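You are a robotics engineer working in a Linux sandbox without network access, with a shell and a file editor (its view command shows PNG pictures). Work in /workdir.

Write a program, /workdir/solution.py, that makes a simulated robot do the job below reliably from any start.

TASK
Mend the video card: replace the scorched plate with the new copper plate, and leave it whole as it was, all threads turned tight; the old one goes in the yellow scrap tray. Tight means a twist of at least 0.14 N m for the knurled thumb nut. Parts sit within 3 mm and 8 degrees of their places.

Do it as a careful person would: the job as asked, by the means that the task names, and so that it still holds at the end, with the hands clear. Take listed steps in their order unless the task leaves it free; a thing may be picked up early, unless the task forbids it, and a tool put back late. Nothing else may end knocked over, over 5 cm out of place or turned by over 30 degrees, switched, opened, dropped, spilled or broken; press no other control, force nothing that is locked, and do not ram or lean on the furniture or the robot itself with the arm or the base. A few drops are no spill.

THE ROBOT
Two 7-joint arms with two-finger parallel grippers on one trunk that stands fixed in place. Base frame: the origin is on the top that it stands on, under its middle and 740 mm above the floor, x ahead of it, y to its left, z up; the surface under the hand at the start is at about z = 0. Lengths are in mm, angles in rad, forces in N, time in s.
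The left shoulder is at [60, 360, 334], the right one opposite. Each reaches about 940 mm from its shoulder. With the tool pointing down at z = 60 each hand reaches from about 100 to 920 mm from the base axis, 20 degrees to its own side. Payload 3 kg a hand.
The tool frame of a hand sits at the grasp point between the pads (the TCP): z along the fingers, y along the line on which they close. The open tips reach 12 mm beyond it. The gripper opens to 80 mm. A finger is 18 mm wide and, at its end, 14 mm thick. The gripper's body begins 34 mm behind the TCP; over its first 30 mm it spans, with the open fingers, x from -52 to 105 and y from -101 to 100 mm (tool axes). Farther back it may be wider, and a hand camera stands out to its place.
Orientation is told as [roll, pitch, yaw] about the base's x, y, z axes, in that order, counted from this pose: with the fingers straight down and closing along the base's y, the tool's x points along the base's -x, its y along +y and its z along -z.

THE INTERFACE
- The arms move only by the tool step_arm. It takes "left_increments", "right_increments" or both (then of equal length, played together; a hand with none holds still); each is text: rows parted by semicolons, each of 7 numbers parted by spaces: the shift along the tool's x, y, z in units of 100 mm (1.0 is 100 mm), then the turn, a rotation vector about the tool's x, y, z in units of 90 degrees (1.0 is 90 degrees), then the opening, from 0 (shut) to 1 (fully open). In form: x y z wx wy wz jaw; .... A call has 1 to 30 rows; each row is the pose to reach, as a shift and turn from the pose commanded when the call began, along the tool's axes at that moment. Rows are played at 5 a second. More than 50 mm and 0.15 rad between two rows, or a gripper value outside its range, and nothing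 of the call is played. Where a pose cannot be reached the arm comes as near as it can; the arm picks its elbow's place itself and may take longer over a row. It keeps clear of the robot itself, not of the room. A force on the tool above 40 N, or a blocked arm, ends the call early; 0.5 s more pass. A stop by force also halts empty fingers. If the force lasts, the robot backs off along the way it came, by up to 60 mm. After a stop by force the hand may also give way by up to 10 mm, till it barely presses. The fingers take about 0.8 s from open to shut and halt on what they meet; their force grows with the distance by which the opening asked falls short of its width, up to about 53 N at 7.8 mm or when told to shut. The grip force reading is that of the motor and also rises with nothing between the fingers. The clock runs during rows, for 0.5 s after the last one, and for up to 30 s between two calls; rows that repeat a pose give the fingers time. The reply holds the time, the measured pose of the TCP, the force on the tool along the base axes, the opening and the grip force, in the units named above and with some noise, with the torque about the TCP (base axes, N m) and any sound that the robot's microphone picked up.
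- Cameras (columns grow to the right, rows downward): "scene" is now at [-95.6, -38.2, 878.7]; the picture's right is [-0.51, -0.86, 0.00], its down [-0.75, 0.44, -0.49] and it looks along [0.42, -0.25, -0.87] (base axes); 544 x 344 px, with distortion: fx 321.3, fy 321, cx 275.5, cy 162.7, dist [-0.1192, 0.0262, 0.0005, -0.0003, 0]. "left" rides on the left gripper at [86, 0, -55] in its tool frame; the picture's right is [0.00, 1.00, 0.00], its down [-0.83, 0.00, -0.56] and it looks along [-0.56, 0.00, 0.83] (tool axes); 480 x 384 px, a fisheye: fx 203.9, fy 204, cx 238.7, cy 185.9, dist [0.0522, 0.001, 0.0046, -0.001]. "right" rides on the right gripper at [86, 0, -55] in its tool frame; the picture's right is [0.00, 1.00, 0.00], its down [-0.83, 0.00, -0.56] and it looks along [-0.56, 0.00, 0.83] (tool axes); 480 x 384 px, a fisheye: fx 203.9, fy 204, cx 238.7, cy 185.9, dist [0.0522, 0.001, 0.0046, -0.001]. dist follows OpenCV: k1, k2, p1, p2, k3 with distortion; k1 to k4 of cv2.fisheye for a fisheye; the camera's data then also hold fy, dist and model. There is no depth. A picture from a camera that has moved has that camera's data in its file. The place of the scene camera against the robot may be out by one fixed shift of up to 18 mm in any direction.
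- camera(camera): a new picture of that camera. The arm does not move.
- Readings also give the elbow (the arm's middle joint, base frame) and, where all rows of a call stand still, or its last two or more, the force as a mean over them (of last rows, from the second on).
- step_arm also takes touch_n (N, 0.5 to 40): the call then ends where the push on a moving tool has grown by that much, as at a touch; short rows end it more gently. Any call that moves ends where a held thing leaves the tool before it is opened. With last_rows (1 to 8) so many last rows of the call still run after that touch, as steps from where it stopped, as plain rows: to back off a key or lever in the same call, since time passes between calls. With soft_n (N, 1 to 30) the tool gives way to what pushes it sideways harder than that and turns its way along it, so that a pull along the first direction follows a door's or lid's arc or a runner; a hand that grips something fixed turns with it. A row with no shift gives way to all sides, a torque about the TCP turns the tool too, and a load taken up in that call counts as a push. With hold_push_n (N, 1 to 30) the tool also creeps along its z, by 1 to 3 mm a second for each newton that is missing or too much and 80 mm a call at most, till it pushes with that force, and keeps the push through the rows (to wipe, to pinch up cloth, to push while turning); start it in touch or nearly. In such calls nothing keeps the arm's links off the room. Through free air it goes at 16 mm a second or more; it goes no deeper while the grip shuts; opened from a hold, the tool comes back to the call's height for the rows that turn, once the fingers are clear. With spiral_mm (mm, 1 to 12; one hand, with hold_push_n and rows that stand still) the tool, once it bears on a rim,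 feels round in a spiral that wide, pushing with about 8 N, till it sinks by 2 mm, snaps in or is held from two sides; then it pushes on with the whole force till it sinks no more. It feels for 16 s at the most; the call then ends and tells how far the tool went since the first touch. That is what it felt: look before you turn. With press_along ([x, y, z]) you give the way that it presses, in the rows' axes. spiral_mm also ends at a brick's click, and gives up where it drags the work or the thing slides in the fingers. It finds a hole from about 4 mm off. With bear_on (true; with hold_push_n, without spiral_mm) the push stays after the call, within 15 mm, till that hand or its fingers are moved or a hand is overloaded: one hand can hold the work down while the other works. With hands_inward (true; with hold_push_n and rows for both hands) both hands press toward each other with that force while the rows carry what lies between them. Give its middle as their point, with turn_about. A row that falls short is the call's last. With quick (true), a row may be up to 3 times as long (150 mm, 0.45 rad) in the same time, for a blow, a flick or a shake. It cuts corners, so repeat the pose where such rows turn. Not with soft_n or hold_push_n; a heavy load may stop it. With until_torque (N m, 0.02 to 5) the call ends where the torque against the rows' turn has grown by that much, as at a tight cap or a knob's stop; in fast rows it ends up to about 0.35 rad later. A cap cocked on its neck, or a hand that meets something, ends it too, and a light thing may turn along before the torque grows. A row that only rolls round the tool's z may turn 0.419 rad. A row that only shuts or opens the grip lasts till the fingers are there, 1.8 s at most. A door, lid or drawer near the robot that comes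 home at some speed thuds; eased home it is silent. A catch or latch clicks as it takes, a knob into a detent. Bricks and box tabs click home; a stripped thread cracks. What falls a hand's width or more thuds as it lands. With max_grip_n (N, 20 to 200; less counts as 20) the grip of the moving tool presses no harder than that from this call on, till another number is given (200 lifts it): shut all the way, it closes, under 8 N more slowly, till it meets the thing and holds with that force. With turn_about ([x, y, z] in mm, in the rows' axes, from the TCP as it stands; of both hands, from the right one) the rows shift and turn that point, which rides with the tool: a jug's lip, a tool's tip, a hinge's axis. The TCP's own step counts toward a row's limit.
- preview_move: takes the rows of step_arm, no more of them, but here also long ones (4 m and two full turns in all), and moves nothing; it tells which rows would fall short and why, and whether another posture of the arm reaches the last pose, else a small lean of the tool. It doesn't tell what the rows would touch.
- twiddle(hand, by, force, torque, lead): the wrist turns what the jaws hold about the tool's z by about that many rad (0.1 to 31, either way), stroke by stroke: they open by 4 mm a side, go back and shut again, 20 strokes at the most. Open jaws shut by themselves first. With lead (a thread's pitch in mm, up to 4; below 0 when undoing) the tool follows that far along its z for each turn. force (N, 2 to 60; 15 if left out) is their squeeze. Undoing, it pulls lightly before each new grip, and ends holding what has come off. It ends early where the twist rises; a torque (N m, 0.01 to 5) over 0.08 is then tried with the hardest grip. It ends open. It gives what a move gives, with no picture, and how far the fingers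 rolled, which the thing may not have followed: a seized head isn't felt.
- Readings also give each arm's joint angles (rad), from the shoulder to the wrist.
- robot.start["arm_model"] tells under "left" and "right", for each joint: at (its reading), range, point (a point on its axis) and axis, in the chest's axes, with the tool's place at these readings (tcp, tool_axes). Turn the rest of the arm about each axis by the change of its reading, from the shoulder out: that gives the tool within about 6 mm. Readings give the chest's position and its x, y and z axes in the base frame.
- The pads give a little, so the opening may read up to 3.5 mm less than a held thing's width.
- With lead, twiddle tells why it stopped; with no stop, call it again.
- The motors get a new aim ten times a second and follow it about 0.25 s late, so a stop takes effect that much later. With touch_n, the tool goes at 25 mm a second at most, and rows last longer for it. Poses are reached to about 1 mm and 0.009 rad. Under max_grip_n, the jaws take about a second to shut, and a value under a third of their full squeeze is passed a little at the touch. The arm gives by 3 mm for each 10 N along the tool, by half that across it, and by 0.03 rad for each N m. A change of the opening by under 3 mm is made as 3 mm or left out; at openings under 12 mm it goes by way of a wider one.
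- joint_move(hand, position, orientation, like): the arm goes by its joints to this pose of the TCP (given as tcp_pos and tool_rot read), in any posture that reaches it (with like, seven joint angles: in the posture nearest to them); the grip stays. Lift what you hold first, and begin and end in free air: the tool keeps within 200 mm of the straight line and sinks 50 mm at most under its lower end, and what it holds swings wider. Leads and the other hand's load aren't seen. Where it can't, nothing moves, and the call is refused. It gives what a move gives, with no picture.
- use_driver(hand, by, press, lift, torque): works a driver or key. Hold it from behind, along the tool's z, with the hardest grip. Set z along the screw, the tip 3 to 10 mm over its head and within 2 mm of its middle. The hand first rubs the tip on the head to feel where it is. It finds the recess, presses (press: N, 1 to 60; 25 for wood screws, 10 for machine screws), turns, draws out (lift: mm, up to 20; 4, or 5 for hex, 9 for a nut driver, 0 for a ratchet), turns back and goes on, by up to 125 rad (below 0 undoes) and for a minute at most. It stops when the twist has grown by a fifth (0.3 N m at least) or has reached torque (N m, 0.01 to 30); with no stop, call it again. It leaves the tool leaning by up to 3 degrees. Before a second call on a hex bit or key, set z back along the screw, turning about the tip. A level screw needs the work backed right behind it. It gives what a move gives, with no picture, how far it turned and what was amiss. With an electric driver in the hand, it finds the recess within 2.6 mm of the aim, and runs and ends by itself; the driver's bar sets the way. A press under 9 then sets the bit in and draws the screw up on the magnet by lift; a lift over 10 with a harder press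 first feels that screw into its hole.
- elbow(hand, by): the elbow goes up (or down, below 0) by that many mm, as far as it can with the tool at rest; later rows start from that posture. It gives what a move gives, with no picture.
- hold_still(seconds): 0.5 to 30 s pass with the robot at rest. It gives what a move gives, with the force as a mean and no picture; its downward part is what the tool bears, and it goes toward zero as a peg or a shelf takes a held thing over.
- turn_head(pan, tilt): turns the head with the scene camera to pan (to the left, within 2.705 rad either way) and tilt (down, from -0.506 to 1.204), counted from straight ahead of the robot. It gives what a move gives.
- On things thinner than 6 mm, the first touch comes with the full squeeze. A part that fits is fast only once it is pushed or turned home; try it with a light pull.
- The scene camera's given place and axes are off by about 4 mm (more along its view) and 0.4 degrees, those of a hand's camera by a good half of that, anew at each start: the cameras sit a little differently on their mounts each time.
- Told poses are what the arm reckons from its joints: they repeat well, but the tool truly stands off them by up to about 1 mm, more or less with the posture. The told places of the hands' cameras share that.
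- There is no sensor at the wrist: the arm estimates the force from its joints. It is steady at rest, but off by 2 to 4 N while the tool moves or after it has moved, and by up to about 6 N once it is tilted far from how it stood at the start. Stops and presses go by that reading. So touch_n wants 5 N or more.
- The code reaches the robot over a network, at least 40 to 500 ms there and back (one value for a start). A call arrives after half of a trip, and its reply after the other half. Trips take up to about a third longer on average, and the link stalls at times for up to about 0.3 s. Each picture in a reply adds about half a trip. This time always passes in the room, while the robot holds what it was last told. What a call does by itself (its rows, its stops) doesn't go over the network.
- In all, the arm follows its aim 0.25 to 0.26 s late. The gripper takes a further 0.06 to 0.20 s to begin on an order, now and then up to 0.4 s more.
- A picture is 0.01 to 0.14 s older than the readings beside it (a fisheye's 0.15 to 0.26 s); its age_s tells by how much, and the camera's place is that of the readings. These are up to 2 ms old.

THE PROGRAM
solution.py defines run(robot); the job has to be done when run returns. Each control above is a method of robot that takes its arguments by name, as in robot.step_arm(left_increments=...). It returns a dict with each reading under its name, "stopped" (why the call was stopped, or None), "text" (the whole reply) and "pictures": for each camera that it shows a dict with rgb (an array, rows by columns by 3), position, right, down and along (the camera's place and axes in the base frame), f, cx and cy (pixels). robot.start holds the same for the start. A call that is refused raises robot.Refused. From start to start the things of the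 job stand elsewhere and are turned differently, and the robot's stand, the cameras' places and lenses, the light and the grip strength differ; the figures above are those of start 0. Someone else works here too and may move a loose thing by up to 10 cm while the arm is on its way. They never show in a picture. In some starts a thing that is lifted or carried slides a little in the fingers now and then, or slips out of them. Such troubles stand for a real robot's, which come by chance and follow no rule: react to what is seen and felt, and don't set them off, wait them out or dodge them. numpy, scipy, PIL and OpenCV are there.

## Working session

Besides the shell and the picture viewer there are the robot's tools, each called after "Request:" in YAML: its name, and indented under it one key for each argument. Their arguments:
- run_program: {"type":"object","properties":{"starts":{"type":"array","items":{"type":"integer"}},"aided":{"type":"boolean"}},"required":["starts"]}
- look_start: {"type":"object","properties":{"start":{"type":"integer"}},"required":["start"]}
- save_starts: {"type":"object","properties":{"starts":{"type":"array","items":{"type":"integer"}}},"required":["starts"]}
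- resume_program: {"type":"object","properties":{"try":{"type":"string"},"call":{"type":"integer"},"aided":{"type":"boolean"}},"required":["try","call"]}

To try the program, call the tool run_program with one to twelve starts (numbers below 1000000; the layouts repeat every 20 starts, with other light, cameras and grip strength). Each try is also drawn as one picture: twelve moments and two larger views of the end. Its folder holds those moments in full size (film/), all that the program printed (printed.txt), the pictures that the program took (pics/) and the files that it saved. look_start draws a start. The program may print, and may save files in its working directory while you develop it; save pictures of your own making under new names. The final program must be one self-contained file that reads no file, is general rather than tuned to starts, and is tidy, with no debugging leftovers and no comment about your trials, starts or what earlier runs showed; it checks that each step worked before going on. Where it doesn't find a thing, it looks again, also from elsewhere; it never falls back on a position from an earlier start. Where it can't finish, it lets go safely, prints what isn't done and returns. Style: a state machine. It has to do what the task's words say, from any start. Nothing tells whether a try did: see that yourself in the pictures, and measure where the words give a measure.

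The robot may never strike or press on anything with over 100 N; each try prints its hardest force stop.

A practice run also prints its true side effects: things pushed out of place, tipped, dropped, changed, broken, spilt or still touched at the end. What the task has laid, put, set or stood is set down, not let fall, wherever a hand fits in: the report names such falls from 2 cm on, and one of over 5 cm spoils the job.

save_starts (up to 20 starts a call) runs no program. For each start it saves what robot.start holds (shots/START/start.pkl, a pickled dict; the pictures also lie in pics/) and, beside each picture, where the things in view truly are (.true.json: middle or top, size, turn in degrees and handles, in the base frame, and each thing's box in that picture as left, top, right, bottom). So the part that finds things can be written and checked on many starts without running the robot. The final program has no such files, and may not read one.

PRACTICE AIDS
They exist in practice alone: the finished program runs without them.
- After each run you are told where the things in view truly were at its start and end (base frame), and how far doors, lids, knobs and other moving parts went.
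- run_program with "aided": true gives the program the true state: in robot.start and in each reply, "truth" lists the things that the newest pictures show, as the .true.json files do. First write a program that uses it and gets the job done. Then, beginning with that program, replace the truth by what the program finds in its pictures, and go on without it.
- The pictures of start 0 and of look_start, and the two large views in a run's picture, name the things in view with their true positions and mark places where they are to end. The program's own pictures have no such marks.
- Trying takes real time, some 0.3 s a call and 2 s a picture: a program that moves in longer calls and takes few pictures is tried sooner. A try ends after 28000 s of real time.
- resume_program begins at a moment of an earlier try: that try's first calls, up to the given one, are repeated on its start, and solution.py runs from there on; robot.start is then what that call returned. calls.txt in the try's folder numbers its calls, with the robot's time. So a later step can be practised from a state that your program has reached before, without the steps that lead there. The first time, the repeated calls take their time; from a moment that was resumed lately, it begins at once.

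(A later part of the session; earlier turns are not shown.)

Request:
run_program:
  starts: [208,209,210,211,212,213,214,215,216,217,218,219]

```text
start 208: the program ran to its end; ended at 818 s after 419 calls; force stops 0; side effects: none; picture: runs/049_start208/film.png
truly, at the start (base frame, mm): copper plate middle [191.0, -140.0, 16.0], turned -86.0 degrees; wide heat sink middle [195.0, 70.0, 30.0], turned -90.0 degrees; card fan middle [195.0, 103.0, 42.0], turned -90.0 degrees; card fan middle [195.0, 37.0, 42.0], turned -90.0 degrees; fan shroud middle [195.0, 70.0, 37.0], turned -90.0 degrees; knurled thumb nut middle [195.0, 156.0, 64.0], turned -90.0 degrees; knurled thumb nut middle [195.0, -16.0, 64.0], turned -90.0 degrees; yellow scrap tray top [316.0, -218.0, 4.0], turned 90.0 degrees; video card leaflet middle [538.0, 162.0, 133.0], turned -86.0 degrees; yellow scrap tray middle [316.0, -218.0, 12.0], turned -90.0 degrees; screen care kit leaflet middle [901.0, 60.0, 133.0], turned 90.0 degrees
truly, at the end (base frame, mm): wide heat sink middle [195.0, 71.0, 30.0], turned -90.0 degrees; card fan middle [195.0, 104.0, 42.0], turned -90.0 degrees; card fan middle [195.0, 38.0, 42.0], turned -90.0 degrees; fan shroud middle [194.0, 69.0, 37.0], turned -90.0 degrees; knurled thumb nut middle [195.0, 156.0, 64.0], turned -167.0 degrees; knurled thumb nut middle [195.0, -16.0, 64.0], turned -144.0 degrees; scorched plate middle [317.0, -217.0, 7.0], turned -91.0 degrees; yellow scrap tray top [316.0, -218.0, 4.0], turned 90.0 degrees; shortcut keypad middle [195.0, 770.0, 15.0], turned -90.0 degrees
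The second nut is tight with 0.24 N m.
The first nut is tight with 0.33 N m.
The card is mended.

start 209: the program ran to its end; ended at 1112 s after 469 calls; force stops 0; side effects: none; picture: runs/049_start209/film.png
truly, at the start (base frame, mm): copper plate middle [96.0, 203.0, 16.0], turned -118.0 degrees; wide heat sink middle [258.0, 194.0, 30.0], turned -135.0 degrees; card fan middle [281.0, 218.0, 42.0], turned -135.0 degrees; card fan middle [235.0, 171.0, 42.0], turned -135.0 degrees; fan shroud middle [258.0, 194.0, 37.0], turned -135.0 degrees; knurled thumb nut middle [319.0, 255.0, 64.0], turned -135.0 degrees; knurled thumb nut middle [197.0, 134.0, 64.0], turned -135.0 degrees; yellow scrap tray top [140.0, -95.0, 4.0], turned 45.0 degrees; video card leaflet middle [493.0, 65.0, 133.0], turned -127.0 degrees; green keycap middle [583.0, 533.0, 6.0], turned -49.0 degrees; red keycap middle [618.0, 498.0, 6.0], turned -139.0 degrees; purple keycap middle [620.0, 574.0, 6.0], turned -135.0 degrees; orange keycap middle [657.0, 534.0, 6.0], turned -49.0 degrees; white keycap middle [659.0, 462.0, 6.0], turned -128.0 degrees
truly, at the end (base frame, mm): wide heat sink middle [258.0, 195.0, 30.0], turned -135.0 degrees; card fan middle [281.0, 218.0, 42.0], turned -135.0 degrees; card fan middle [235.0, 172.0, 42.0], turned -135.0 degrees; fan shroud middle [258.0, 195.0, 37.0], turned -135.0 degrees; knurled thumb nut middle [319.0, 255.0, 64.0], turned -151.0 degrees; knurled thumb nut middle [197.0, 134.0, 64.0], turned 56.0 degrees; scorched plate middle [139.0, -95.0, 7.0], turned 135.0 degrees; yellow scrap tray top [140.0, -95.0, 4.0], turned 45.0 degrees
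The second nut is tight with 0.20 N m.
The first nut is tight with 0.46 N m.
The card is mended.

start 210: the program ran to its end; ended at 1211 s after 543 calls; force stops 0; side effects: none; picture: runs/049_start210/film.png
truly, at the start (base frame, mm): copper plate middle [218.0, -531.0, 16.0], turned -88.0 degrees; wide heat sink middle [245.0, -280.0, 30.0], turned -90.0 degrees; card fan middle [245.0, -247.0, 42.0], turned -90.0 degrees; card fan middle [245.0, -313.0, 42.0], turned -90.0 degrees; fan shroud middle [245.0, -280.0, 37.0], turned -90.0 degrees; knurled thumb nut middle [245.0, -194.0, 64.0], turned -90.0 degrees; knurled thumb nut middle [245.0, -366.0, 64.0], turned -90.0 degrees; yellow scrap tray top [366.0, -568.0, 4.0], turned 90.0 degrees; video card leaflet middle [564.0, -231.0, 133.0], turned -87.0 degrees; yellow scrap tray middle [366.0, -568.0, 12.0], turned -90.0 degrees; plate holder middle [220.0, -570.0, 7.0], turned -88.0 degrees
truly, at the end (base frame, mm): wide heat sink middle [245.0, -279.0, 30.0], turned -90.0 degrees; card fan middle [245.0, -246.0, 42.0], turned -90.0 degrees; card fan middle [245.0, -312.0, 42.0], turned -90.0 degrees; fan shroud middle [245.0, -280.0, 37.0], turned -91.0 degrees; knurled thumb nut middle [245.0, -194.0, 64.0], turned -29.0 degrees; knurled thumb nut middle [245.0, -366.0, 64.0], turned 80.0 degrees; scorched plate middle [367.0, -566.0, 7.0], turned -90.0 degrees; yellow scrap tray top [366.0, -568.0, 4.0], turned 90.0 degrees
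Trouble at "put the thumb nuts back": the second nut slipped out of the fingers.
The second nut is tight with 0.37 N m.
The first nut is tight with 0.54 N m.
The card is mended.

start 211: the program ran to its end; ended at 2394 s after 1111 calls; force stops 0; side effects: none; picture: runs/049_start211/film.png
truly, at the start (base frame, mm): copper plate middle [142.0, -541.0, 16.0], turned -72.0 degrees; card fan middle [245.0, -347.0, 42.0], turned -90.0 degrees; card fan middle [245.0, -413.0, 42.0], turned -90.0 degrees; fan shroud middle [245.0, -380.0, 37.0], turned -90.0 degrees; knurled thumb nut middle [245.0, -294.0, 64.0], turned -90.0 degrees; knurled thumb nut middle [245.0, -466.0, 64.0], turned -90.0 degrees; yellow scrap tray top [366.0, -668.0, 4.0], turned 90.0 degrees; video card leaflet middle [530.0, -334.0, 133.0], turned -79.0 degrees; keypad leaflet middle [559.0, 320.0, 133.0], turned -90.0 degrees; white keycap middle [339.0, 92.0, 6.0], turned -83.0 degrees; yellow keycap middle [341.0, 141.0, 6.0], turned -84.0 degrees; yellow scrap tray middle [366.0, -668.0, 12.0], turned -90.0 degrees; plate holder middle [154.0, -578.0, 7.0], turned -72.0 degrees
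truly, at the end (base frame, mm): copper plate middle [245.0, -380.0, 17.0], turned -90.0 degrees; wide heat sink middle [33.0, -664.0, 10.0], turned -60.0 degrees; card fan middle [16.0, -635.0, 22.0], turned -60.0 degrees; card fan middle [49.0, -693.0, 22.0], turned 30.0 degrees; fan shroud middle [183.0, -125.0, 15.0], turned -30.0 degrees; knurled thumb nut middle [324.0, -428.0, 9.0], turned -19.0 degrees; knurled thumb nut middle [258.0, -576.0, 12.0], turned -75.0 degrees; scorched plate middle [367.0, -669.0, 7.0], turned -90.0 degrees; yellow scrap tray top [366.0, -668.0, 4.0], turned 90.0 degrees
Trouble at "take the thumb nuts off": the second nut slipped out of the fingers.
Trouble at "fit the copper plate": the hand did not get to its place.
Trouble at "put things right after a trouble": the copper plate slipped out of the fingers.
Trouble at "put the heat sink and the shroud back": the heat sink was held up on its way.
Trouble at "put the heat sink and the shroud back": the heat sink does not go into its place.
Trouble at "put the heat sink and the shroud back": the heat sink slipped out of the fingers.
Trouble at "put the heat sink and the shroud back": the heat sink is not where it was.
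Trouble at "put the heat sink and the shroud back": the heat sink slid in the fingers.
Trouble at "put the heat sink and the shroud back": the heat sink does not go into its place.
Trouble at "put the heat sink and the shroud back": the heat sink does not go into its place.
Trouble at "put the heat sink and the shroud back": the heat sink does not go into its place.
Trouble at "put the heat sink and the shroud back": the heat sink slipped out of the fingers.
Trouble at "put things right after a trouble": the heat sink is not to be seen.
Trouble at "put the heat sink and the shroud back": the heat sink does not go into its place.
Trouble at "put the heat sink and the shroud back": the heat sink was held up on its way.
Trouble at "put the heat sink and the shroud back": the heat sink does not go into its place.
Not done: put the heat sink and the shroud back; put the thumb nuts back; turn the thumb nuts tight; check the card.

start 212: the program ran to its end; ended at 831 s after 443 calls; force stops 0; side effects: none; picture: runs/049_start212/film.png
truly, at the start (base frame, mm): copper plate middle [171.0, -115.0, 16.0], turned -104.0 degrees; wide heat sink middle [195.0, 70.0, 30.0], turned -90.0 degrees; card fan middle [195.0, 103.0, 42.0], turned -90.0 degrees; card fan middle [195.0, 37.0, 42.0], turned -90.0 degrees; fan shroud middle [195.0, 70.0, 37.0], turned -90.0 degrees; knurled thumb nut middle [195.0, 156.0, 64.0], turned -90.0 degrees; knurled thumb nut middle [195.0, -16.0, 64.0], turned -90.0 degrees; yellow scrap tray top [316.0, -218.0, 4.0], turned 90.0 degrees; video card leaflet middle [544.0, 78.0, 133.0], turned -81.0 degrees; yellow scrap tray middle [316.0, -218.0, 12.0], turned -90.0 degrees
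truly, at the end (base frame, mm): wide heat sink middle [195.0, 70.0, 30.0], turned -90.0 degrees; card fan middle [195.0, 103.0, 42.0], turned -90.0 degrees; card fan middle [194.0, 38.0, 42.0], turned -90.0 degrees; fan shroud middle [195.0, 70.0, 37.0], turned -91.0 degrees; knurled thumb nut middle [195.0, 156.0, 64.0], turned -153.0 degrees; knurled thumb nut middle [195.0, -16.0, 64.0], turned -179.0 degrees; scorched plate middle [315.0, -217.0, 7.0], turned -90.0 degrees; yellow scrap tray top [316.0, -218.0, 4.0], turned 90.0 degrees; shortcut keypad middle [195.0, 770.0, 15.0], turned -90.0 degrees
Trouble at "put the heat sink and the shroud back": the shroud is not where it was.
The second nut is tight with 0.39 N m.
The first nut is tight with 0.35 N m.
The card is mended.

start 213: the program ran to its end; ended at 1421 s after 678 calls; force stops 1, the hardest at 40 N; side effects: none; picture: runs/049_start213/film.png
truly, at the start (base frame, mm): copper plate middle [145.0, -585.0, 16.0], turned -118.0 degrees; wide heat sink middle [245.0, -380.0, 30.0], turned -90.0 degrees; card fan middle [245.0, -347.0, 42.0], turned -90.0 degrees; card fan middle [245.0, -413.0, 42.0], turned -90.0 degrees; fan shroud middle [245.0, -380.0, 37.0], turned -90.0 degrees; knurled thumb nut middle [245.0, -294.0, 64.0], turned -90.0 degrees; knurled thumb nut middle [245.0, -466.0, 64.0], turned -90.0 degrees; yellow scrap tray top [366.0, -668.0, 4.0], turned 90.0 degrees; video card leaflet middle [442.0, -350.0, 133.0], turned -76.0 degrees; yellow scrap tray middle [366.0, -668.0, 12.0], turned -90.0 degrees; white keycap middle [339.0, 92.0, 6.0], turned -83.0 degrees; yellow keycap middle [341.0, 141.0, 6.0], turned -84.0 degrees; plate holder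 middle [127.0, -620.0, 7.0], turned -118.0 degrees; red keycap middle [285.0, 89.0, 6.0], turned -94.0 degrees; keypad leaflet middle [559.0, 320.0, 133.0], turned -90.0 degrees; teal keycap middle [339.0, 194.0, 6.0], turned -77.0 degrees
truly, at the end (base frame, mm): wide heat sink middle [245.0, -380.0, 30.0], turned -90.0 degrees; card fan middle [245.0, -347.0, 42.0], turned -90.0 degrees; card fan middle [245.0, -413.0, 42.0], turned -90.0 degrees; fan shroud middle [245.0, -380.0, 37.0], turned -91.0 degrees; knurled thumb nut middle [245.0, -294.0, 64.0], turned -41.0 degrees; knurled thumb nut middle [245.0, -466.0, 64.0], turned 125.0 degrees; scorched plate middle [368.0, -668.0, 7.0], turned -180.0 degrees; yellow scrap tray top [366.0, -668.0, 4.0], turned 90.0 degrees
Trouble at "put the heat sink and the shroud back": the shroud does not go into its place.
The second nut is tight with 0.31 N m.
The first nut is tight with 0.23 N m.
The card is mended.

start 214: the program ran to its end; ended at 1465 s after 657 calls; force stops 0; side effects: none; picture: runs/049_start214/film.png
truly, at the start (base frame, mm): copper plate middle [145.0, -593.0, 16.0], turned -66.0 degrees; wide heat sink middle [245.0, -380.0, 30.0], turned -90.0 degrees; card fan middle [245.0, -347.0, 42.0], turned -90.0 degrees; card fan middle [245.0, -413.0, 42.0], turned -90.0 degrees; fan shroud middle [245.0, -380.0, 37.0], turned -90.0 degrees; knurled thumb nut middle [245.0, -294.0, 64.0], turned -90.0 degrees; knurled thumb nut middle [245.0, -466.0, 64.0], turned -90.0 degrees; yellow scrap tray top [366.0, -668.0, 4.0], turned 90.0 degrees; video card leaflet middle [528.0, -292.0, 133.0], turned -73.0 degrees; yellow scrap tray middle [366.0, -668.0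, 12.0], turned -90.0 degrees; white keycap middle [339.0, 92.0, 6.0], turned -83.0 degrees; plate holder middle [161.0, -629.0, 7.0], turned -66.0 degrees; yellow keycap middle [341.0, 141.0, 6.0], turned -84.0 degrees; red keycap middle [285.0, 89.0, 6.0], turned -94.0 degrees
truly, at the end (base frame, mm): wide heat sink middle [245.0, -380.0, 30.0], turned -90.0 degrees; card fan middle [245.0, -347.0, 42.0], turned -90.0 degrees; card fan middle [245.0, -413.0, 42.0], turned -90.0 degrees; fan shroud middle [246.0, -380.0, 37.0], turned -90.0 degrees; knurled thumb nut middle [245.0, -294.0, 64.0], turned -99.0 degrees; knurled thumb nut middle [245.0, -466.0, 64.0], turned -126.0 degrees; scorched plate middle [360.0, -668.0, 7.0], turned -90.0 degrees; yellow scrap tray top [366.0, -668.0, 4.0], turned 90.0 degrees
Trouble at "fit the copper plate": the copper plate does not go into its place.
The second nut is tight with 0.52 N m.
The first nut is tight with 0.36 N m.
The card is mended.

start 215: the program ran to its end; ended at 2628 s after 1186 calls; force stops 0; side effects: none; picture: runs/049_start215/film.png
truly, at the start (base frame, mm): copper plate middle [219.0, -79.0, 16.0], turned 60.0 degrees; wide heat sink middle [25.0, -124.0, 30.0], turned 45.0 degrees; card fan middle [1.0, -147.0, 42.0], turned 45.0 degrees; card fan middle [48.0, -100.0, 42.0], turned 45.0 degrees; fan shroud middle [25.0, -124.0, 37.0], turned 45.0 degrees; knurled thumb nut middle [-36.0, -185.0, 64.0], turned 45.0 degrees; knurled thumb nut middle [86.0, -63.0, 64.0], turned 45.0 degrees; yellow scrap tray top [143.0, 165.0, 4.0], turned -135.0 degrees; plate holder middle [239.0, -45.0, 7.0], turned 60.0 degrees
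truly, at the end (base frame, mm): copper plate middle [25.0, -124.0, 17.0], turned 45.0 degrees; wide heat sink middle [25.0, -124.0, 30.0], turned 45.0 degrees; card fan middle [1.0, -147.0, 42.0], turned 45.0 degrees; card fan middle [49.0, -101.0, 42.0], turned 45.0 degrees; fan shroud middle [26.0, -124.0, 37.0], turned 45.0 degrees; knurled thumb nut middle [-36.0, -185.0, 64.0], turned 48.0 degrees; knurled thumb nut middle [86.0, -63.0, 64.0], turned 152.0 degrees; scorched plate middle [142.0, 165.0, 7.0], turned 45.0 degrees; yellow scrap tray top [143.0, 166.0, 4.0], turned -135.0 degrees
Trouble at "undo the thumb nuts": the arm found no way.
Trouble at "undo the thumb nuts": the arm found no way.
Trouble at "put things right after a trouble": the arm found no way.
Trouble at "take the thumb nuts off": the arm found no way.
Trouble at "take the shroud and the heat sink off": the arm found no way.
The second nut is tight with 0.31 N m.
Trouble at "put the thumb nuts back": the first nut is not where it was.
Trouble at "turn the thumb nuts tight": the hand was held up at the nut.
The first nut is tight with 0.28 N m.
The card is mended.

start 216: the program ran to its end; ended at 1402 s after 729 calls; force stops 0; side effects: none; picture: runs/049_start216/film.png
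truly, at the start (base frame, mm): copper plate middle [278.0, 55.0, 16.0], turned 20.0 degrees; wide heat sink middle [95.0, -124.0, 30.0], turned 45.0 degrees; card fan middle [72.0, -147.0, 42.0], turned 45.0 degrees; card fan middle [119.0, -100.0, 42.0], turned 45.0 degrees; fan shroud middle [95.0, -124.0, 37.0], turned 45.0 degrees; knurled thumb nut middle [35.0, -185.0, 64.0], turned 45.0 degrees; knurled thumb nut middle [156.0, -63.0, 64.0], turned 45.0 degrees; yellow scrap tray top [214.0, 166.0, 4.0], turned -135.0 degrees
truly, at the end (base frame, mm): wide heat sink middle [96.0, -124.0, 30.0], turned 45.0 degrees; card fan middle [73.0, -148.0, 42.0], turned 45.0 degrees; card fan middle [119.0, -101.0, 42.0], turned 45.0 degrees; fan shroud middle [96.0, -124.0, 37.0], turned 45.0 degrees; knurled thumb nut middle [35.0, -185.0, 64.0], turned 21.0 degrees; knurled thumb nut middle [156.0, -63.0, 64.0], turned -154.0 degrees; scorched plate middle [213.0, 164.0, 7.0], turned 45.0 degrees; yellow scrap tray top [214.0, 166.0, 4.0], turned -135.0 degrees
Trouble at "undo the thumb nuts": the arm found no way.
The second nut is tight with 0.22 N m.
The first nut is tight with 0.43 N m.
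The card is mended.

start 217: the program ran to its end; ended at 1650 s after 716 calls; force stops 0; side effects: none; picture: runs/049_start217/film.png
truly, at the start (base frame, mm): copper plate middle [117.0, -570.0, 16.0], turned -70.0 degrees; wide heat sink middle [245.0, -380.0, 30.0], turned -90.0 degrees; card fan middle [245.0, -347.0, 42.0], turned -90.0 degrees; card fan middle [245.0, -413.0, 42.0], turned -90.0 degrees; fan shroud middle [245.0, -380.0, 37.0], turned -90.0 degrees; knurled thumb nut middle [245.0, -294.0, 64.0], turned -90.0 degrees; knurled thumb nut middle [245.0, -466.0, 64.0], turned -90.0 degrees; yellow scrap tray top [366.0, -668.0, 4.0], turned 90.0 degrees; plate holder middle [130.0, -607.0, 7.0], turned -70.0 degrees; white keycap middle [339.0, 92.0, 6.0], turned -83.0 degrees; yellow keycap middle [341.0, 141.0, 6.0], turned -84.0 degrees; red keycap middle [285.0, 89.0, 6.0], turned -94.0 degrees; orange keycap middle [287.0, 142.0, 6.0], turned -4.0 degrees; teal keycap middle [339.0, 194.0, 6.0], turned -77.0 degrees; video card leaflet middle [476.0, -349.0, 133.0], turned -101.0 degrees; green keycap middle [235.0, 90.0, 6.0], turned -4.0 degrees
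truly, at the end (base frame, mm): wide heat sink middle [245.0, -380.0, 30.0], turned -90.0 degrees; card fan middle [244.0, -347.0, 42.0], turned -90.0 degrees; card fan middle [245.0, -412.0, 42.0], turned -90.0 degrees; fan shroud middle [244.0, -380.0, 37.0], turned -90.0 degrees; knurled thumb nut middle [245.0, -294.0, 64.0], turned 43.0 degrees; knurled thumb nut middle [245.0, -466.0, 64.0], turned 19.0 degrees; scorched plate middle [364.0, -669.0, 7.0], turned 135.0 degrees; yellow scrap tray top [366.0, -668.0, 4.0], turned 90.0 degrees
Trouble at "take the thumb nuts off": the first nut slipped out of the fingers.
The second nut is tight with 0.27 N m.
The first nut is tight with 0.26 N m.
The card is mended.

start 218: the program ran to its end; ended at 1672 s after 644 calls; force stops 0; side effects: none; picture: runs/049_start218/film.png
truly, at the start (base frame, mm): copper plate middle [179.0, -531.0, 16.0], turned -99.0 degrees; wide heat sink middle [245.0, -330.0, 30.0], turned -90.0 degrees; card fan middle [245.0, -297.0, 42.0], turned -90.0 degrees; card fan middle [245.0, -363.0, 42.0], turned -90.0 degrees; fan shroud middle [245.0, -330.0, 37.0], turned -90.0 degrees; knurled thumb nut middle [245.0, -244.0, 64.0], turned -90.0 degrees; knurled thumb nut middle [245.0, -416.0, 64.0], turned -90.0 degrees; yellow scrap tray top [366.0, -618.0, 4.0], turned 90.0 degrees; video card leaflet middle [457.0, -316.0, 133.0], turned -77.0 degrees; yellow scrap tray middle [366.0, -618.0, 12.0], turned -90.0 degrees; plate holder middle [173.0, -570.0, 7.0], turned -99.0 degrees
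truly, at the end (base frame, mm): wide heat sink middle [245.0, -331.0, 30.0], turned -90.0 degrees; card fan middle [245.0, -298.0, 42.0], turned -90.0 degrees; card fan middle [245.0, -364.0, 42.0], turned -90.0 degrees; fan shroud middle [244.0, -329.0, 37.0], turned -90.0 degrees; knurled thumb nut middle [245.0, -244.0, 64.0], turned 14.0 degrees; knurled thumb nut middle [245.0, -416.0, 64.0], turned 162.0 degrees; scorched plate middle [364.0, -618.0, 7.0], turned 180.0 degrees; yellow scrap tray top [366.0, -618.0, 4.0], turned 90.0 degrees
Trouble at "put the thumb nuts back": the second nut slid in the fingers.
The second nut is tight with 0.41 N m.
The first nut is tight with 0.43 N m.
The card is mended.

start 219: the program ran to its end; ended at 881 s after 451 calls; force stops 0; side effects: none; picture: runs/049_start219/film.png
truly, at the start (base frame, mm): copper plate middle [113.0, -136.0, 16.0], turned -91.0 degrees; wide heat sink middle [195.0, -30.0, 30.0], turned -90.0 degrees; card fan middle [195.0, 3.0, 42.0], turned -90.0 degrees; card fan middle [195.0, -63.0, 42.0], turned -90.0 degrees; fan shroud middle [195.0, -30.0, 37.0], turned -90.0 degrees; knurled thumb nut middle [195.0, 56.0, 64.0], turned -90.0 degrees; knurled thumb nut middle [195.0, -116.0, 64.0], turned -90.0 degrees; yellow scrap tray top [316.0, -318.0, 4.0], turned 90.0 degrees; video card leaflet middle [551.0, -3.0, 133.0], turned -96.0 degrees; yellow scrap tray middle [316.0, -318.0, 12.0], turned -90.0 degrees
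truly, at the end (base frame, mm): wide heat sink middle [194.0, -30.0, 30.0], turned -90.0 degrees; card fan middle [195.0, 3.0, 42.0], turned -90.0 degrees; card fan middle [194.0, -63.0, 42.0], turned -90.0 degrees; fan shroud middle [194.0, -30.0, 37.0], turned -90.0 degrees; knurled thumb nut middle [195.0, 56.0, 64.0], turned -153.0 degrees; knurled thumb nut middle [195.0, -116.0, 64.0], turned -94.0 degrees; scorched plate middle [316.0, -317.0, 7.0], turned -89.0 degrees; yellow scrap tray top [316.0, -318.0, 4.0], turned 90.0 degrees
The second nut is tight with 0.55 N m.
The first nut is tight with 0.29 N m.
The card is mended.
```

```bash
cd /workdir && md5sum solution.py && wc -l solution.py src/* && ls runs | tail -15 && ls runs/049_start211 && cat runs/049_start211/printed.txt
```

```text
0b97d691130a82eeee7d9e4e82828be9  solution.py
  2387 solution.py
   112 src/10_geometry.py
   157 src/20_kinematics.py
   294 src/30_planner.py
   205 src/40_arm.py
   275 src/50_vision.py
   362 src/55_things.py
   397 src/60_handling.py
   585 src/70_job.py
  4774 total
048_start166
048_start173
048_start174
049_start208
049_start209
049_start210
049_start211
049_start212
049_start213
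049_start214
049_start215
049_start216
049_start217
049_start218
049_start219
calls.txt
film
film.png
pics
printed.txt
solution.py
Trouble at "take the thumb nuts off": the second nut slipped out of the fingers.
Trouble at "fit the copper plate": the hand did not get to its place.
Trouble at "put things right after a trouble": the copper plate slipped out of the fingers.
Trouble at "put the heat sink and the shroud back": the heat sink was held up on its way.
Trouble at "put the heat sink and the shroud back": the heat sink does not go into its place.
Trouble at "put the heat sink and the shroud back": the heat sink slipped out of the fingers.
Trouble at "put the heat sink and the shroud back": the heat sink is not where it was.
Trouble at "put the heat sink and the shroud back": the heat sink slid in the fingers.
Trouble at "put the heat sink and the shroud back": the heat sink does not go into its place.
Trouble at "put the heat sink and the shroud back": the heat sink does not go into its place.
Trouble at "put the heat sink and the shroud back": the heat sink does not go into its place.
Trouble at "put the heat sink and the shroud back": the heat sink slipped out of the fingers.
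Trouble at "put things right after a trouble": the heat sink is not to be seen.
Trouble at "put the heat sink and the shroud back": the heat sink does not go into its place.
Trouble at "put the heat sink and the shroud back": the heat sink was held up on its way.
Trouble at "put the heat sink and the shroud back": the heat sink does not go into its place.
Not done: put the heat sink and the shroud back; put the thumb nuts back; turn the thumb nuts tight; check the card.
```

View /workdir/runs/049_start211/film.png

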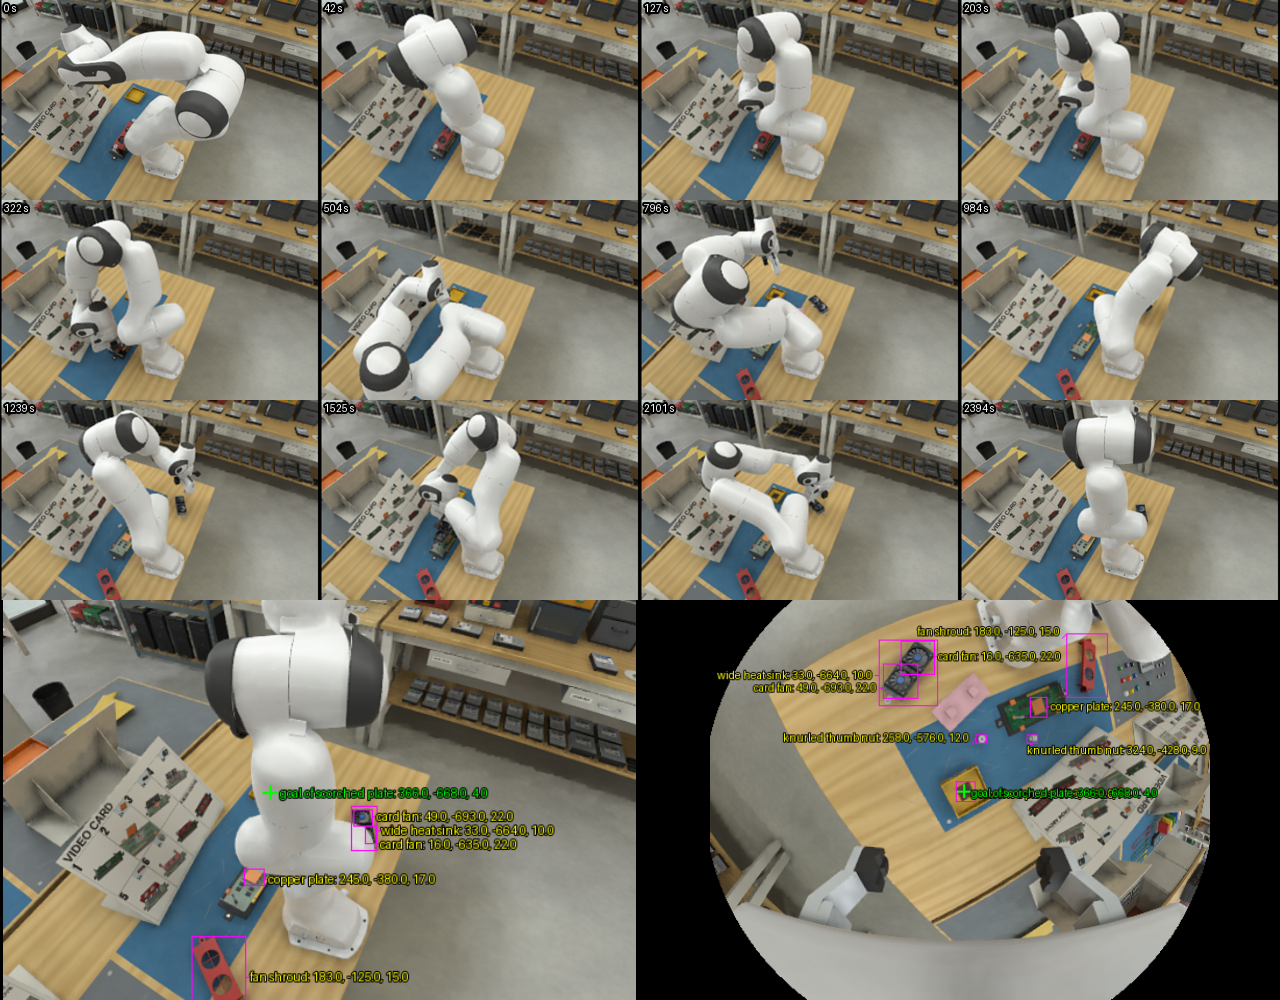

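```bash
cd /workdir && cat src/60_handling.py
```

```text
# ----------------------------------------------------------------------------- looking round and handling parts

OVERVIEW_HEIGHT = 325.0
HAND_UNDERSIDE = np.vstack([grid((-30, 0, 30), np.linspace(-100, 100, 9), -34).reshape(-1, 3),
                            grid((-9, 9), (-40, -20, 20, 40), 12).reshape(-1, 3), [(87, 0, -41), (105, 0, -41)]])
DETOURS = [(0, 0), (4, 60), (4, -60), (8, 130), (8, -130)]
FIRM_HOLD = 2.5
STRAINING_TWIST = 0.6
RIM_DEPTH = 3.5
FINGER_ROOM = 2.4
STEEPEST_TOOL = 1.3
NUT_LIFT = 15.0
THREAD_PITCH = 0.7
FLAT_ANGLE = math.pi / 4
CORNER_CLIMB = 0.8
TURNING_GAP = 32.0
TURNINGS = [(0, 5, 0.0), (1, 4, 0.0), (3, 3, 0.0), (7, 2, 0.0), (10, 2, 0.2), (10, 2, -0.2),
            (17, 1, 0.0), (19, 1, 0.25), (19, 1, -0.25)]  # (cost, flats in a stroke, pitch)


def underside_with(part, grip):
    """The points of the hand and of the part that it holds which may come lowest, in the tool's frame."""
    return np.vstack([HAND_UNDERSIDE, carry(inv(grip), part.kind.body)])


def squared(held, grip):
    """How a part sits once the pads have shut on it: they leave it only its shift and turn in their plane."""
    off = held @ grip
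    return pose(off[:3, 3] * (1, 0, 1), turn_of(off) * (0, 1, 0)) @ inv(grip)


class Handling:
    """The working arm's skills: to look round, and to pick up, carry, set down, insert and turn parts."""

    def __init__(self, arm, room):
        self.arm, self.room = arm, room
        self.carried = None
        self.held, self.width, self.least_width = np.eye(4), 0.0, 0.0
        self.misses = []
        self.pocket = np.eye(4)
        self.chance = np.random.default_rng(0)
        self.variety = 0.0

    def varied(self, options):
        """Options by their cost, which after a trouble is shaken a little so that the next try differs."""
        return cheapest_first((cost + self.variety * self.chance.random(), *rest) for cost, *rest in options)

    def look_round(self, centre, height):
        """Views of a point from above it, or as near as the arm gets, with the hand turned four ways."""
        arm, options = self.arm, []
        yaw, offsets = yaw_of(arm.tool @ FINGERS_DOWN), (0, -40, 40, -90, 90, -150, 150)
        for x, y, turn, lift in itertools.product(offsets, offsets, (0, -1, 1), (0, 50)):
            tool = level(centre[0] + x, centre[1] + y, height + lift, yaw + turn) @ FINGERS_DOWN
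            options.append((math.hypot(x, y) * 25 / height + abs(turn) + lift / 5, [tool], None))
        arm.get_ready(self.varied(options), wanted=3)
        arm.set_jaw(80)
        views, stand = [arm.look()], arm.joints
        for turn in (1, 2, 3, -1, -2, -3):
            posture = stand + np.eye(7)[6] * turn * 1.35 * np.sign(stand[6] + 0.8)
            if len(views) < 4 and self.room.slack(arm.hand, posture, travelling=True) > 0 and arm.travel(posture):
                arm.set_jaw(80)
                views.append(arm.look())
        return views

    def is_at_pocket(self, tool):
        return gap(self.pocket, tool)[0] < 22

    def clears_rim(self, tool):
        """The plate's pocket has notches for the fingers in two sides; elsewhere they must stay above its rim."""
        local = inv(self.pocket) @ tool
        tips = carry(local, [(-9, 0, 12), (9, 0, 12)])
        return not self.is_at_pocket(tool) or abs(local[1, 1]) > 0.9 or tips[:, 2].min() > -RIM_DEPTH

    def may_end_at(self, tool):
        return self.clears_rim(tool) and tilt_of(tool) < STEEPEST_TOOL

    def opening_for(self, part, place, grip):
        """The widest opening that leaves the fingers room round a part, and how much room that is."""
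        width = part.kind.width_in(grip)
        openings = (part.kind.opening_round(width), width + 10, width + 6)
        rooms = [min(self.room.finger_room(self.arm.hand, place @ grip, opening, part.name), (opening - width) / 2, 4)
                 for opening in openings]
        best = np.argmax(np.round(rooms, 1))
        return openings[best], rooms[best]

    def taking_cost(self, part, place, grip):
        """What speaks against taking a part there with a grip; inf if it can't be done. Troubles make it bolder."""
        hand, tool = self.arm.hand, place @ grip
        if not self.clears_rim(tool) or self.room.hand_slack([tool])[0] <= 0:
            return math.inf
        want = max(0.0, FINGER_ROOM - self.opening_for(part, place, grip)[1])
        misses = sum(np.less(gap(tool, missed), (4, 0.1)).all() for missed in self.misses)
        if misses > 2 or want > FINGER_ROOM + min(1.0, self.variety / 8):
            return math.inf
        return 8 * want + 14 * misses if self.room.can_reach(hand, way_up(hand, tool)[::-1]) else math.inf

    def takes_easily(self, part, place, grip):
        return self.room.hand_slack([place @ grip])[0] > 2 * AMPLE_SLACK and self.taking_cost(part, place, grip) < 5

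    def choices(self, part, grips, targets, start=None):
        """Grips and targets that the hand has room for, as (cost, want of room, grip, target, first and last pose)."""
        for grip_cost, grip in grips:
            first = part.place @ grip if start is None else start
            grip_cost += self.taking_cost(part, part.place, grip) if start is None else 0.0
            if grip_cost == math.inf:
                continue
            lasts = [target @ grip for _, target in targets]
            for (target_cost, target), last, slack in zip(targets, lasts, self.room.hand_slack(lasts)):
                want = max(0.0, AMPLE_SLACK - slack)
                if slack > (0 if start is None else -4) and self.may_end_at(last):
                    yield grip_cost + target_cost + want + 3 * gap(first, last)[1], want, grip, target, first, last

    def skims(self, part, grips, targets, start=None):
        """The ways to bring a part low over the table, from where it lies or from a tool's pose that holds it."""
        room, hand = self.room, self.arm.hand
        choices = [(cost + detour_cost, detour, *rest) for cost, *rest in self.choices(part, grips, targets, start)
                   for detour_cost, detour in DETOURS]
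        for cost, detour, want, grip, target, first, last in self.varied(choices)[:2500]:
            chord = last[:2, 3] - first[:2, 3]
            aside = np.array([-chord[1], chord[0]]) * detour / max(norm(chord), 60)
            way = room.skim([first, shifted(blend(first, last, 0.5), *aside), last], underside_with(part, grip))
            if room.tall_slack(carry_each(way, carry(inv(grip), part.kind.body)), -2.0).min() > 0:
                lead_in = way_up(hand, first)[::-1] if start is None else [first]
                yield cost - want, lead_in + way + way_up(hand, last), (grip, target, way)

    def way_down(self, part, grip, tool):
        """Poses from the height of travel down to a tool's; near the table they keep a held part straight."""
        above = self.room.skim([tool], underside_with(part, grip))[0]
        rise = TRAVEL_HEIGHT - above[2, 3]
        return [raised(self.arm.hand, above, rise * share) for share in (1, 0.6, 0.3) if rise > 0] + [above, tool]

    def can_come_down(self, part, grip, tool):
        with self.room.carrying(part.kind, grip):
            return self.room.can_reach(self.arm.hand, self.way_down(part, grip, tool))

    def grips_for(self, part, targets):
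        """The grips with which a part can come down on one of the targets."""
        return [grip for _, grip in part.kind.grips
                if any(self.may_end_at(target @ grip) and self.can_come_down(part, grip, target @ grip)
                       for _, target in targets)]

    def lifts(self, part, grips, targets):
        """The ways to lift a part high, with grips that can come down on a target from there."""
        usable = []
        for cost, _, grip, target, first, last in self.varied(self.choices(part, grips, targets))[:600]:
            if not any(grip is known for known in usable) and self.can_come_down(part, grip, last):
                usable.append(grip)
                lead_in = way_up(self.arm.hand, first)[:0:-1]
                yield cost, lead_in + self.way_down(part, grip, first)[::-1], (grip, target, None)

    def confirm(self, part, within=7.0):
        """Looks whether a part lies where it is thought to, and notes its exact place."""
        place, quality = part.kind.fit([self.arm.look()], part.place)
        distance, angle = gap(place, part.place)
        if quality < part.kind.sure or distance > within or angle > 0.15:
            raise Trouble(f'the {part.name} is not where it was')
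        if distance > part.kind.blur:
            part.place = place

    def straddle(self, part, grip):
        """From above a part, brings the open fingers round it. A first touch may be just a swing of the reading."""
        arm, kind = self.arm, part.kind
        arm.hover(part.place @ grip, kind.depth + 22, jaw=kind.opening / 80, rest=2)
        self.confirm(part)
        target, self.width = part.place @ grip, kind.width_in(grip)
        self.least_width = min(self.width, kind.size[1]) - 5
        opening = self.opening_for(part, part.place, grip)[0]
        arm.hover(target, kind.depth + 10, jaw=opening / 80, rest=3 * (opening != kind.opening))
        if not any(arm.hover(target, 0, speed=15, rest=1, touch_n=7) for _ in range(2)):
            self.misses.append(target)
            raise Trouble(f'the fingers met something at the {part.name}')
        arm.settle(target, close=0.5)

    def holds(self):
        return self.least_width < self.arm.width < self.width + 0.8

    def shut_on(self, part):
        """Shuts the fingers on a part; where they meet the pocket's rim, they try a little higher."""
        arm, opening = self.arm, self.arm.width
        for _ in range(4):
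            if arm.shut():
                if not self.is_at_pocket(arm.tool) or arm.width < self.width - 0.1:
                    break
            arm.set_jaw(opening)
            arm.move(shifted(arm.aim, z=0.6), rest=2)
        if not self.holds():
            self.misses.append(arm.aim)
            arm.set_jaw(opening)
            raise Trouble(f'the fingers missed the {part.name}')

    def fetch(self, part, targets, spare=False):
        """Picks a part up with a grip that lets it be brought to one of the targets; gives how far it slid."""
        arm, grips = self.arm, part.kind.grips + part.kind.spare_grips * spare
        self.room.low.pop(part.name, None)
        try:
            try:
                grip = arm.get_ready(self.skims(part, grips, targets))[0]
            except NoWay:
                grip = arm.get_ready(self.lifts(part, grips, targets))[0]
            self.straddle(part, grip)
            self.shut_on(part)
        finally:
            part.put(part.place)
        if arm.width < self.width - 5:  # the pads have turned it into line with them
            grip = min((plain for _, plain in part.kind.grips), key=lambda plain: gap(plain, grip)[1])
        return self.take_hold(part, grip)

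    def take_hold(self, part, grip):
        """Notes how a part that the fingers have shut on sits, and lifts it; gives how far it slid."""
        self.held = squared(inv(self.arm.tool) @ part.place, grip)
        self.carried, part.fitted = part, False
        del self.room.low[part.name]
        return self.lift()

    def clear_pose(self):
        """The pose straight above the tool's in which the held part is clear of what is round it."""
        return self.room.skim([self.arm.aim], underside_with(self.carried, inv(self.held)))[0]

    def lift(self):
        """Lifts the held part clear, or lets it be if it is caught; gives how far it slid."""
        arm, part, start = self.arm, self.carried, self.arm.aim
        arm.move(self.clear_pose(), speed=25, rest=1, touch_n=14, max_grip_n=FULL_GRIP)
        if arm.stopped and self.holds():
            arm.lower(arm.aim[2, 3] - start[2, 3] + 1)
            self.release()
            raise Trouble(f'the {part.name} does not come away')
        self.check_hold()
        return self.slide()

    def check_hold(self):
        part = self.carried
        part.place = self.arm.tool @ self.held
        if not self.holds():
            self.carried = None
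            raise Trouble(f'the {part.name} slipped out of the fingers')

    def hanging(self):
        """How the held part would sit had it slid down to the fingers' tips."""
        return inv(self.arm.tool) @ shifted(self.arm.tool @ self.held, z=-self.carried.kind.depth)

    def allow_for(self, held):
        """Notes that the held part sits otherwise, and lifts it straight up till it is clear again."""
        self.held = held
        self.arm.move(self.clear_pose(), speed=25, rest=2)
        self.check_hold()

    def slide(self):
        """Looks at the held part and notes how it sits; gives how far it has slid, inf where that doesn't show."""
        kind = self.carried.kind
        place, quality = kind.fit_held(self.arm.look(), self.arm.tool @ self.held)
        held = squared(inv(self.arm.tool) @ place, inv(self.held))
        slid = norm(carry(held, kind.underside) - carry(self.held, kind.underside), axis=-1).max()
        if quality < (kind.sure_held or kind.sure) or gap(held, self.held)[0] > kind.depth:
            held, slid = self.hanging(), math.inf
        if slid > FIRM_HOLD:
            self.allow_for(held)
        return slid

    def bring(self, targets):
        """Carries the held part to above one of the targets, and gives that."""
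        arm, part, grip = self.arm, self.carried, inv(self.held)
        try:
            _, target, way = arm.way_on(self.skims(part, [(0, grip)], targets, arm.aim))
        except NoWay:
            arm.rise()
            self.check_hold()
            ways = ((cost, self.way_down(part, grip, target @ grip) + way_up(arm.hand, target @ grip), target)
                    for cost, target in targets if self.may_end_at(target @ grip))
            try:
                with self.room.carrying(part.kind, grip):
                    target = arm.get_ready(self.varied(ways))
            finally:
                self.check_hold()
            way = self.room.skim([target @ grip], underside_with(part, grip))
        arrived = arm.move(*way, speed=110, rest=2)
        self.check_hold()
        if not arrived:
            self.allow_for(self.hanging())
            raise Trouble(f'the {part.name} was held up on its way')
        return target

    def height_over(self, target):
        return (self.arm.tool @ self.held)[2, 3] - target[2, 3]

    def set_down(self, target):
        """Lowers the held part till it stands on something, and lets go."""
        arm = self.arm
        height = self.height_over(target)
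        touched = arm.lower(max(height + 15, arm.aim[2, 3] - 5), 6, free=height - 10)
        self.check_hold()
        if not touched or self.height_over(target) > 11:
            self.room.low[f'blocked {len(self.room.low)}'] = Box(target, self.carried.kind.size)
            raise Trouble(f'the {self.carried.name} did not come to stand')
        self.release()

    def open_fingers(self):
        """Opens the fingers clear of whatever may be between them."""
        if self.arm.jaw * 80 < self.width + 5:
            self.arm.set_jaw(max(self.arm.width, self.width) + 8)

    def release(self):
        arm, part = self.arm, self.carried
        part.put(arm.tool @ self.held)
        self.carried = None
        arm.set_jaw(part.kind.opening_round(self.width))
        if part.kind.righted is not None:
            arm.move(arm.aim @ level(0, 0, -25), speed=25)
        arm.rise(speed=70, rest=2)

    def insert(self, target, entry, play, squeeze=FULL_GRIP):
        """Lowers the held part into a seat that begins so high above its target; if it isn't home, lifts it out."""
        arm, part = self.arm, self.carried
        ready = shifted(target, z=entry + 4) @ inv(self.held)
        arm.move(shifted(ready, z=4), ready, speed=40, rest=1, touch_n=7, max_grip_n=squeeze)
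        arm.settle(ready, lever=part.kind.size[0] / 2)
        if not arm.lower(min(entry + 8, 12)):
            arm.lower(entry - 4, free=entry - 18)
        self.check_hold()
        if self.height_over(target) > play:
            arm.feel_round(3 + min(self.variety / 8, 2))
            if abs(arm.twist) > STRAINING_TWIST:
                arm.give_way()
                arm.lower(4)
            self.check_hold()
        if self.height_over(target) > play:
            self.lift()
            raise Trouble(f'the {part.name} does not go into its place')

    def take_up_turning(self, nut, way):
        """Brings the open fingers round a nut with the most room to turn; gives the grip and the stroke."""
        options = []
        for (cost, flats, pitch), yaw in itertools.product(TURNINGS, np.linspace(0, 2 * math.pi, 48, endpoint=False)):
            grip, stroke = grip_pose(yaw, NUT.depth, 0, pitch), way * flats * FLAT_ANGLE
            tool = nut.place @ grip
            turning = [tool] + rolled(tool, stroke)
            want = max(0.0, AMPLE_SLACK - self.room.hand_slack(turning).min())
            turning = turning[:-1:2] + turning[-1:]
            path = way_up(self.arm.hand, tool)[:0:-1] + turning + turning[-2::-1]
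            way_off = turning[1:] + way_up(self.arm.hand, shifted(turning[-1], z=NUT_LIFT)) if way < 0 else []
            options.append((cost + want, path + way_off, (grip, stroke)))
        grip, stroke = self.arm.get_ready(self.varied(options))
        self.straddle(nut, grip)
        return grip, stroke

    def rolled_from(self, start, stroke):
        """How far the tool stands from the start of a stroke, clockwise."""
        return wrap(yaw_of(start) - yaw_of(self.arm.aim) - stroke / 2) + stroke / 2

    def turn(self, nut, start, stroke, squeeze):
        """Shuts the fingers on a nut and turns it as far as its thread leads.

        Gives the start of the next stroke, moved to where the nut has drawn the hand, and whether this one was whole.
        The nut draws it only along the line on which the fingers close.
        """
        arm, top = self.arm, nut.place[2, 3]
        rise = np.clip(top - stroke * THREAD_PITCH / (2 * math.pi), NUT_TOP, NUT_LOOSE_TOP) - top
        tools = [start] + rolled(start, stroke, rise)
        if squeeze == FULL_GRIP:
            arm.play([(start, 0.0)], max_grip_n=SOFT_GRIP)
        whole = arm.play([(tool, 0.0) for tool in tools + tools[-1:]], max_grip_n=squeeze)
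        if whole and not self.holds():
            raise Trouble(f'the fingers missed the {nut.name}')
        rise *= np.clip(self.rolled_from(start, stroke) / stroke, 0, 1)
        nut.put(shifted(nut.place, z=rise))
        closing = arm.tool[:2, 1]
        drawn = closing * np.clip(0.4 * (arm.tool - start)[:2, 3] @ closing, -0.6, 0.6)
        return shifted(start, *drawn, rise), whole

    def twist_withstood(self, start, stroke, squeeze):
        """Makes a stroke in small steps; gives the twist that the nut stands fast against, or 0 if it turns along.

        A nut that stands fast spreads the fingers as the pads climb its corners, and there the twist is greatest.
        Its reading is noisy and drifts, so it is a mean, counted from the reading with open fingers.
        """
        arm, widths, twists = self.arm, [], []
        angles = np.linspace(0, stroke, 1 + math.ceil(stroke / TURN_STEP))[1:]
        arm.play([(start, 0.0)], max_grip_n=SOFT_GRIP)
        for tools in [[start] * 3] + [rolled(start, angle)[-1:] for angle in angles]:
            if not arm.play([(tool, 0.0) for tool in tools], max_grip_n=squeeze):
                break
            widths.append(arm.width)
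            twists.append(arm.twist)
        arm.set_jaw(TURNING_GAP)
        spread, twists = np.diff(widths), np.array(twists[1:]) - arm.twist
        self.wind_back(start, stroke)
        climbing = spread > 0.15
        return twists[climbing].mean() if spread[climbing].sum() > CORNER_CLIMB else 0.0

    def wind_back(self, start, stroke):
        """Opens the fingers and rolls back to the start of a stroke."""
        for _ in range(3):
            tools = [self.arm.aim] + rolled(start, self.rolled_from(start, stroke))[::-1] + [start]
            if self.arm.play([(tool, TURNING_GAP / 80) for tool in tools]):
                return
        raise Trouble('the hand was held up at the nut')
```

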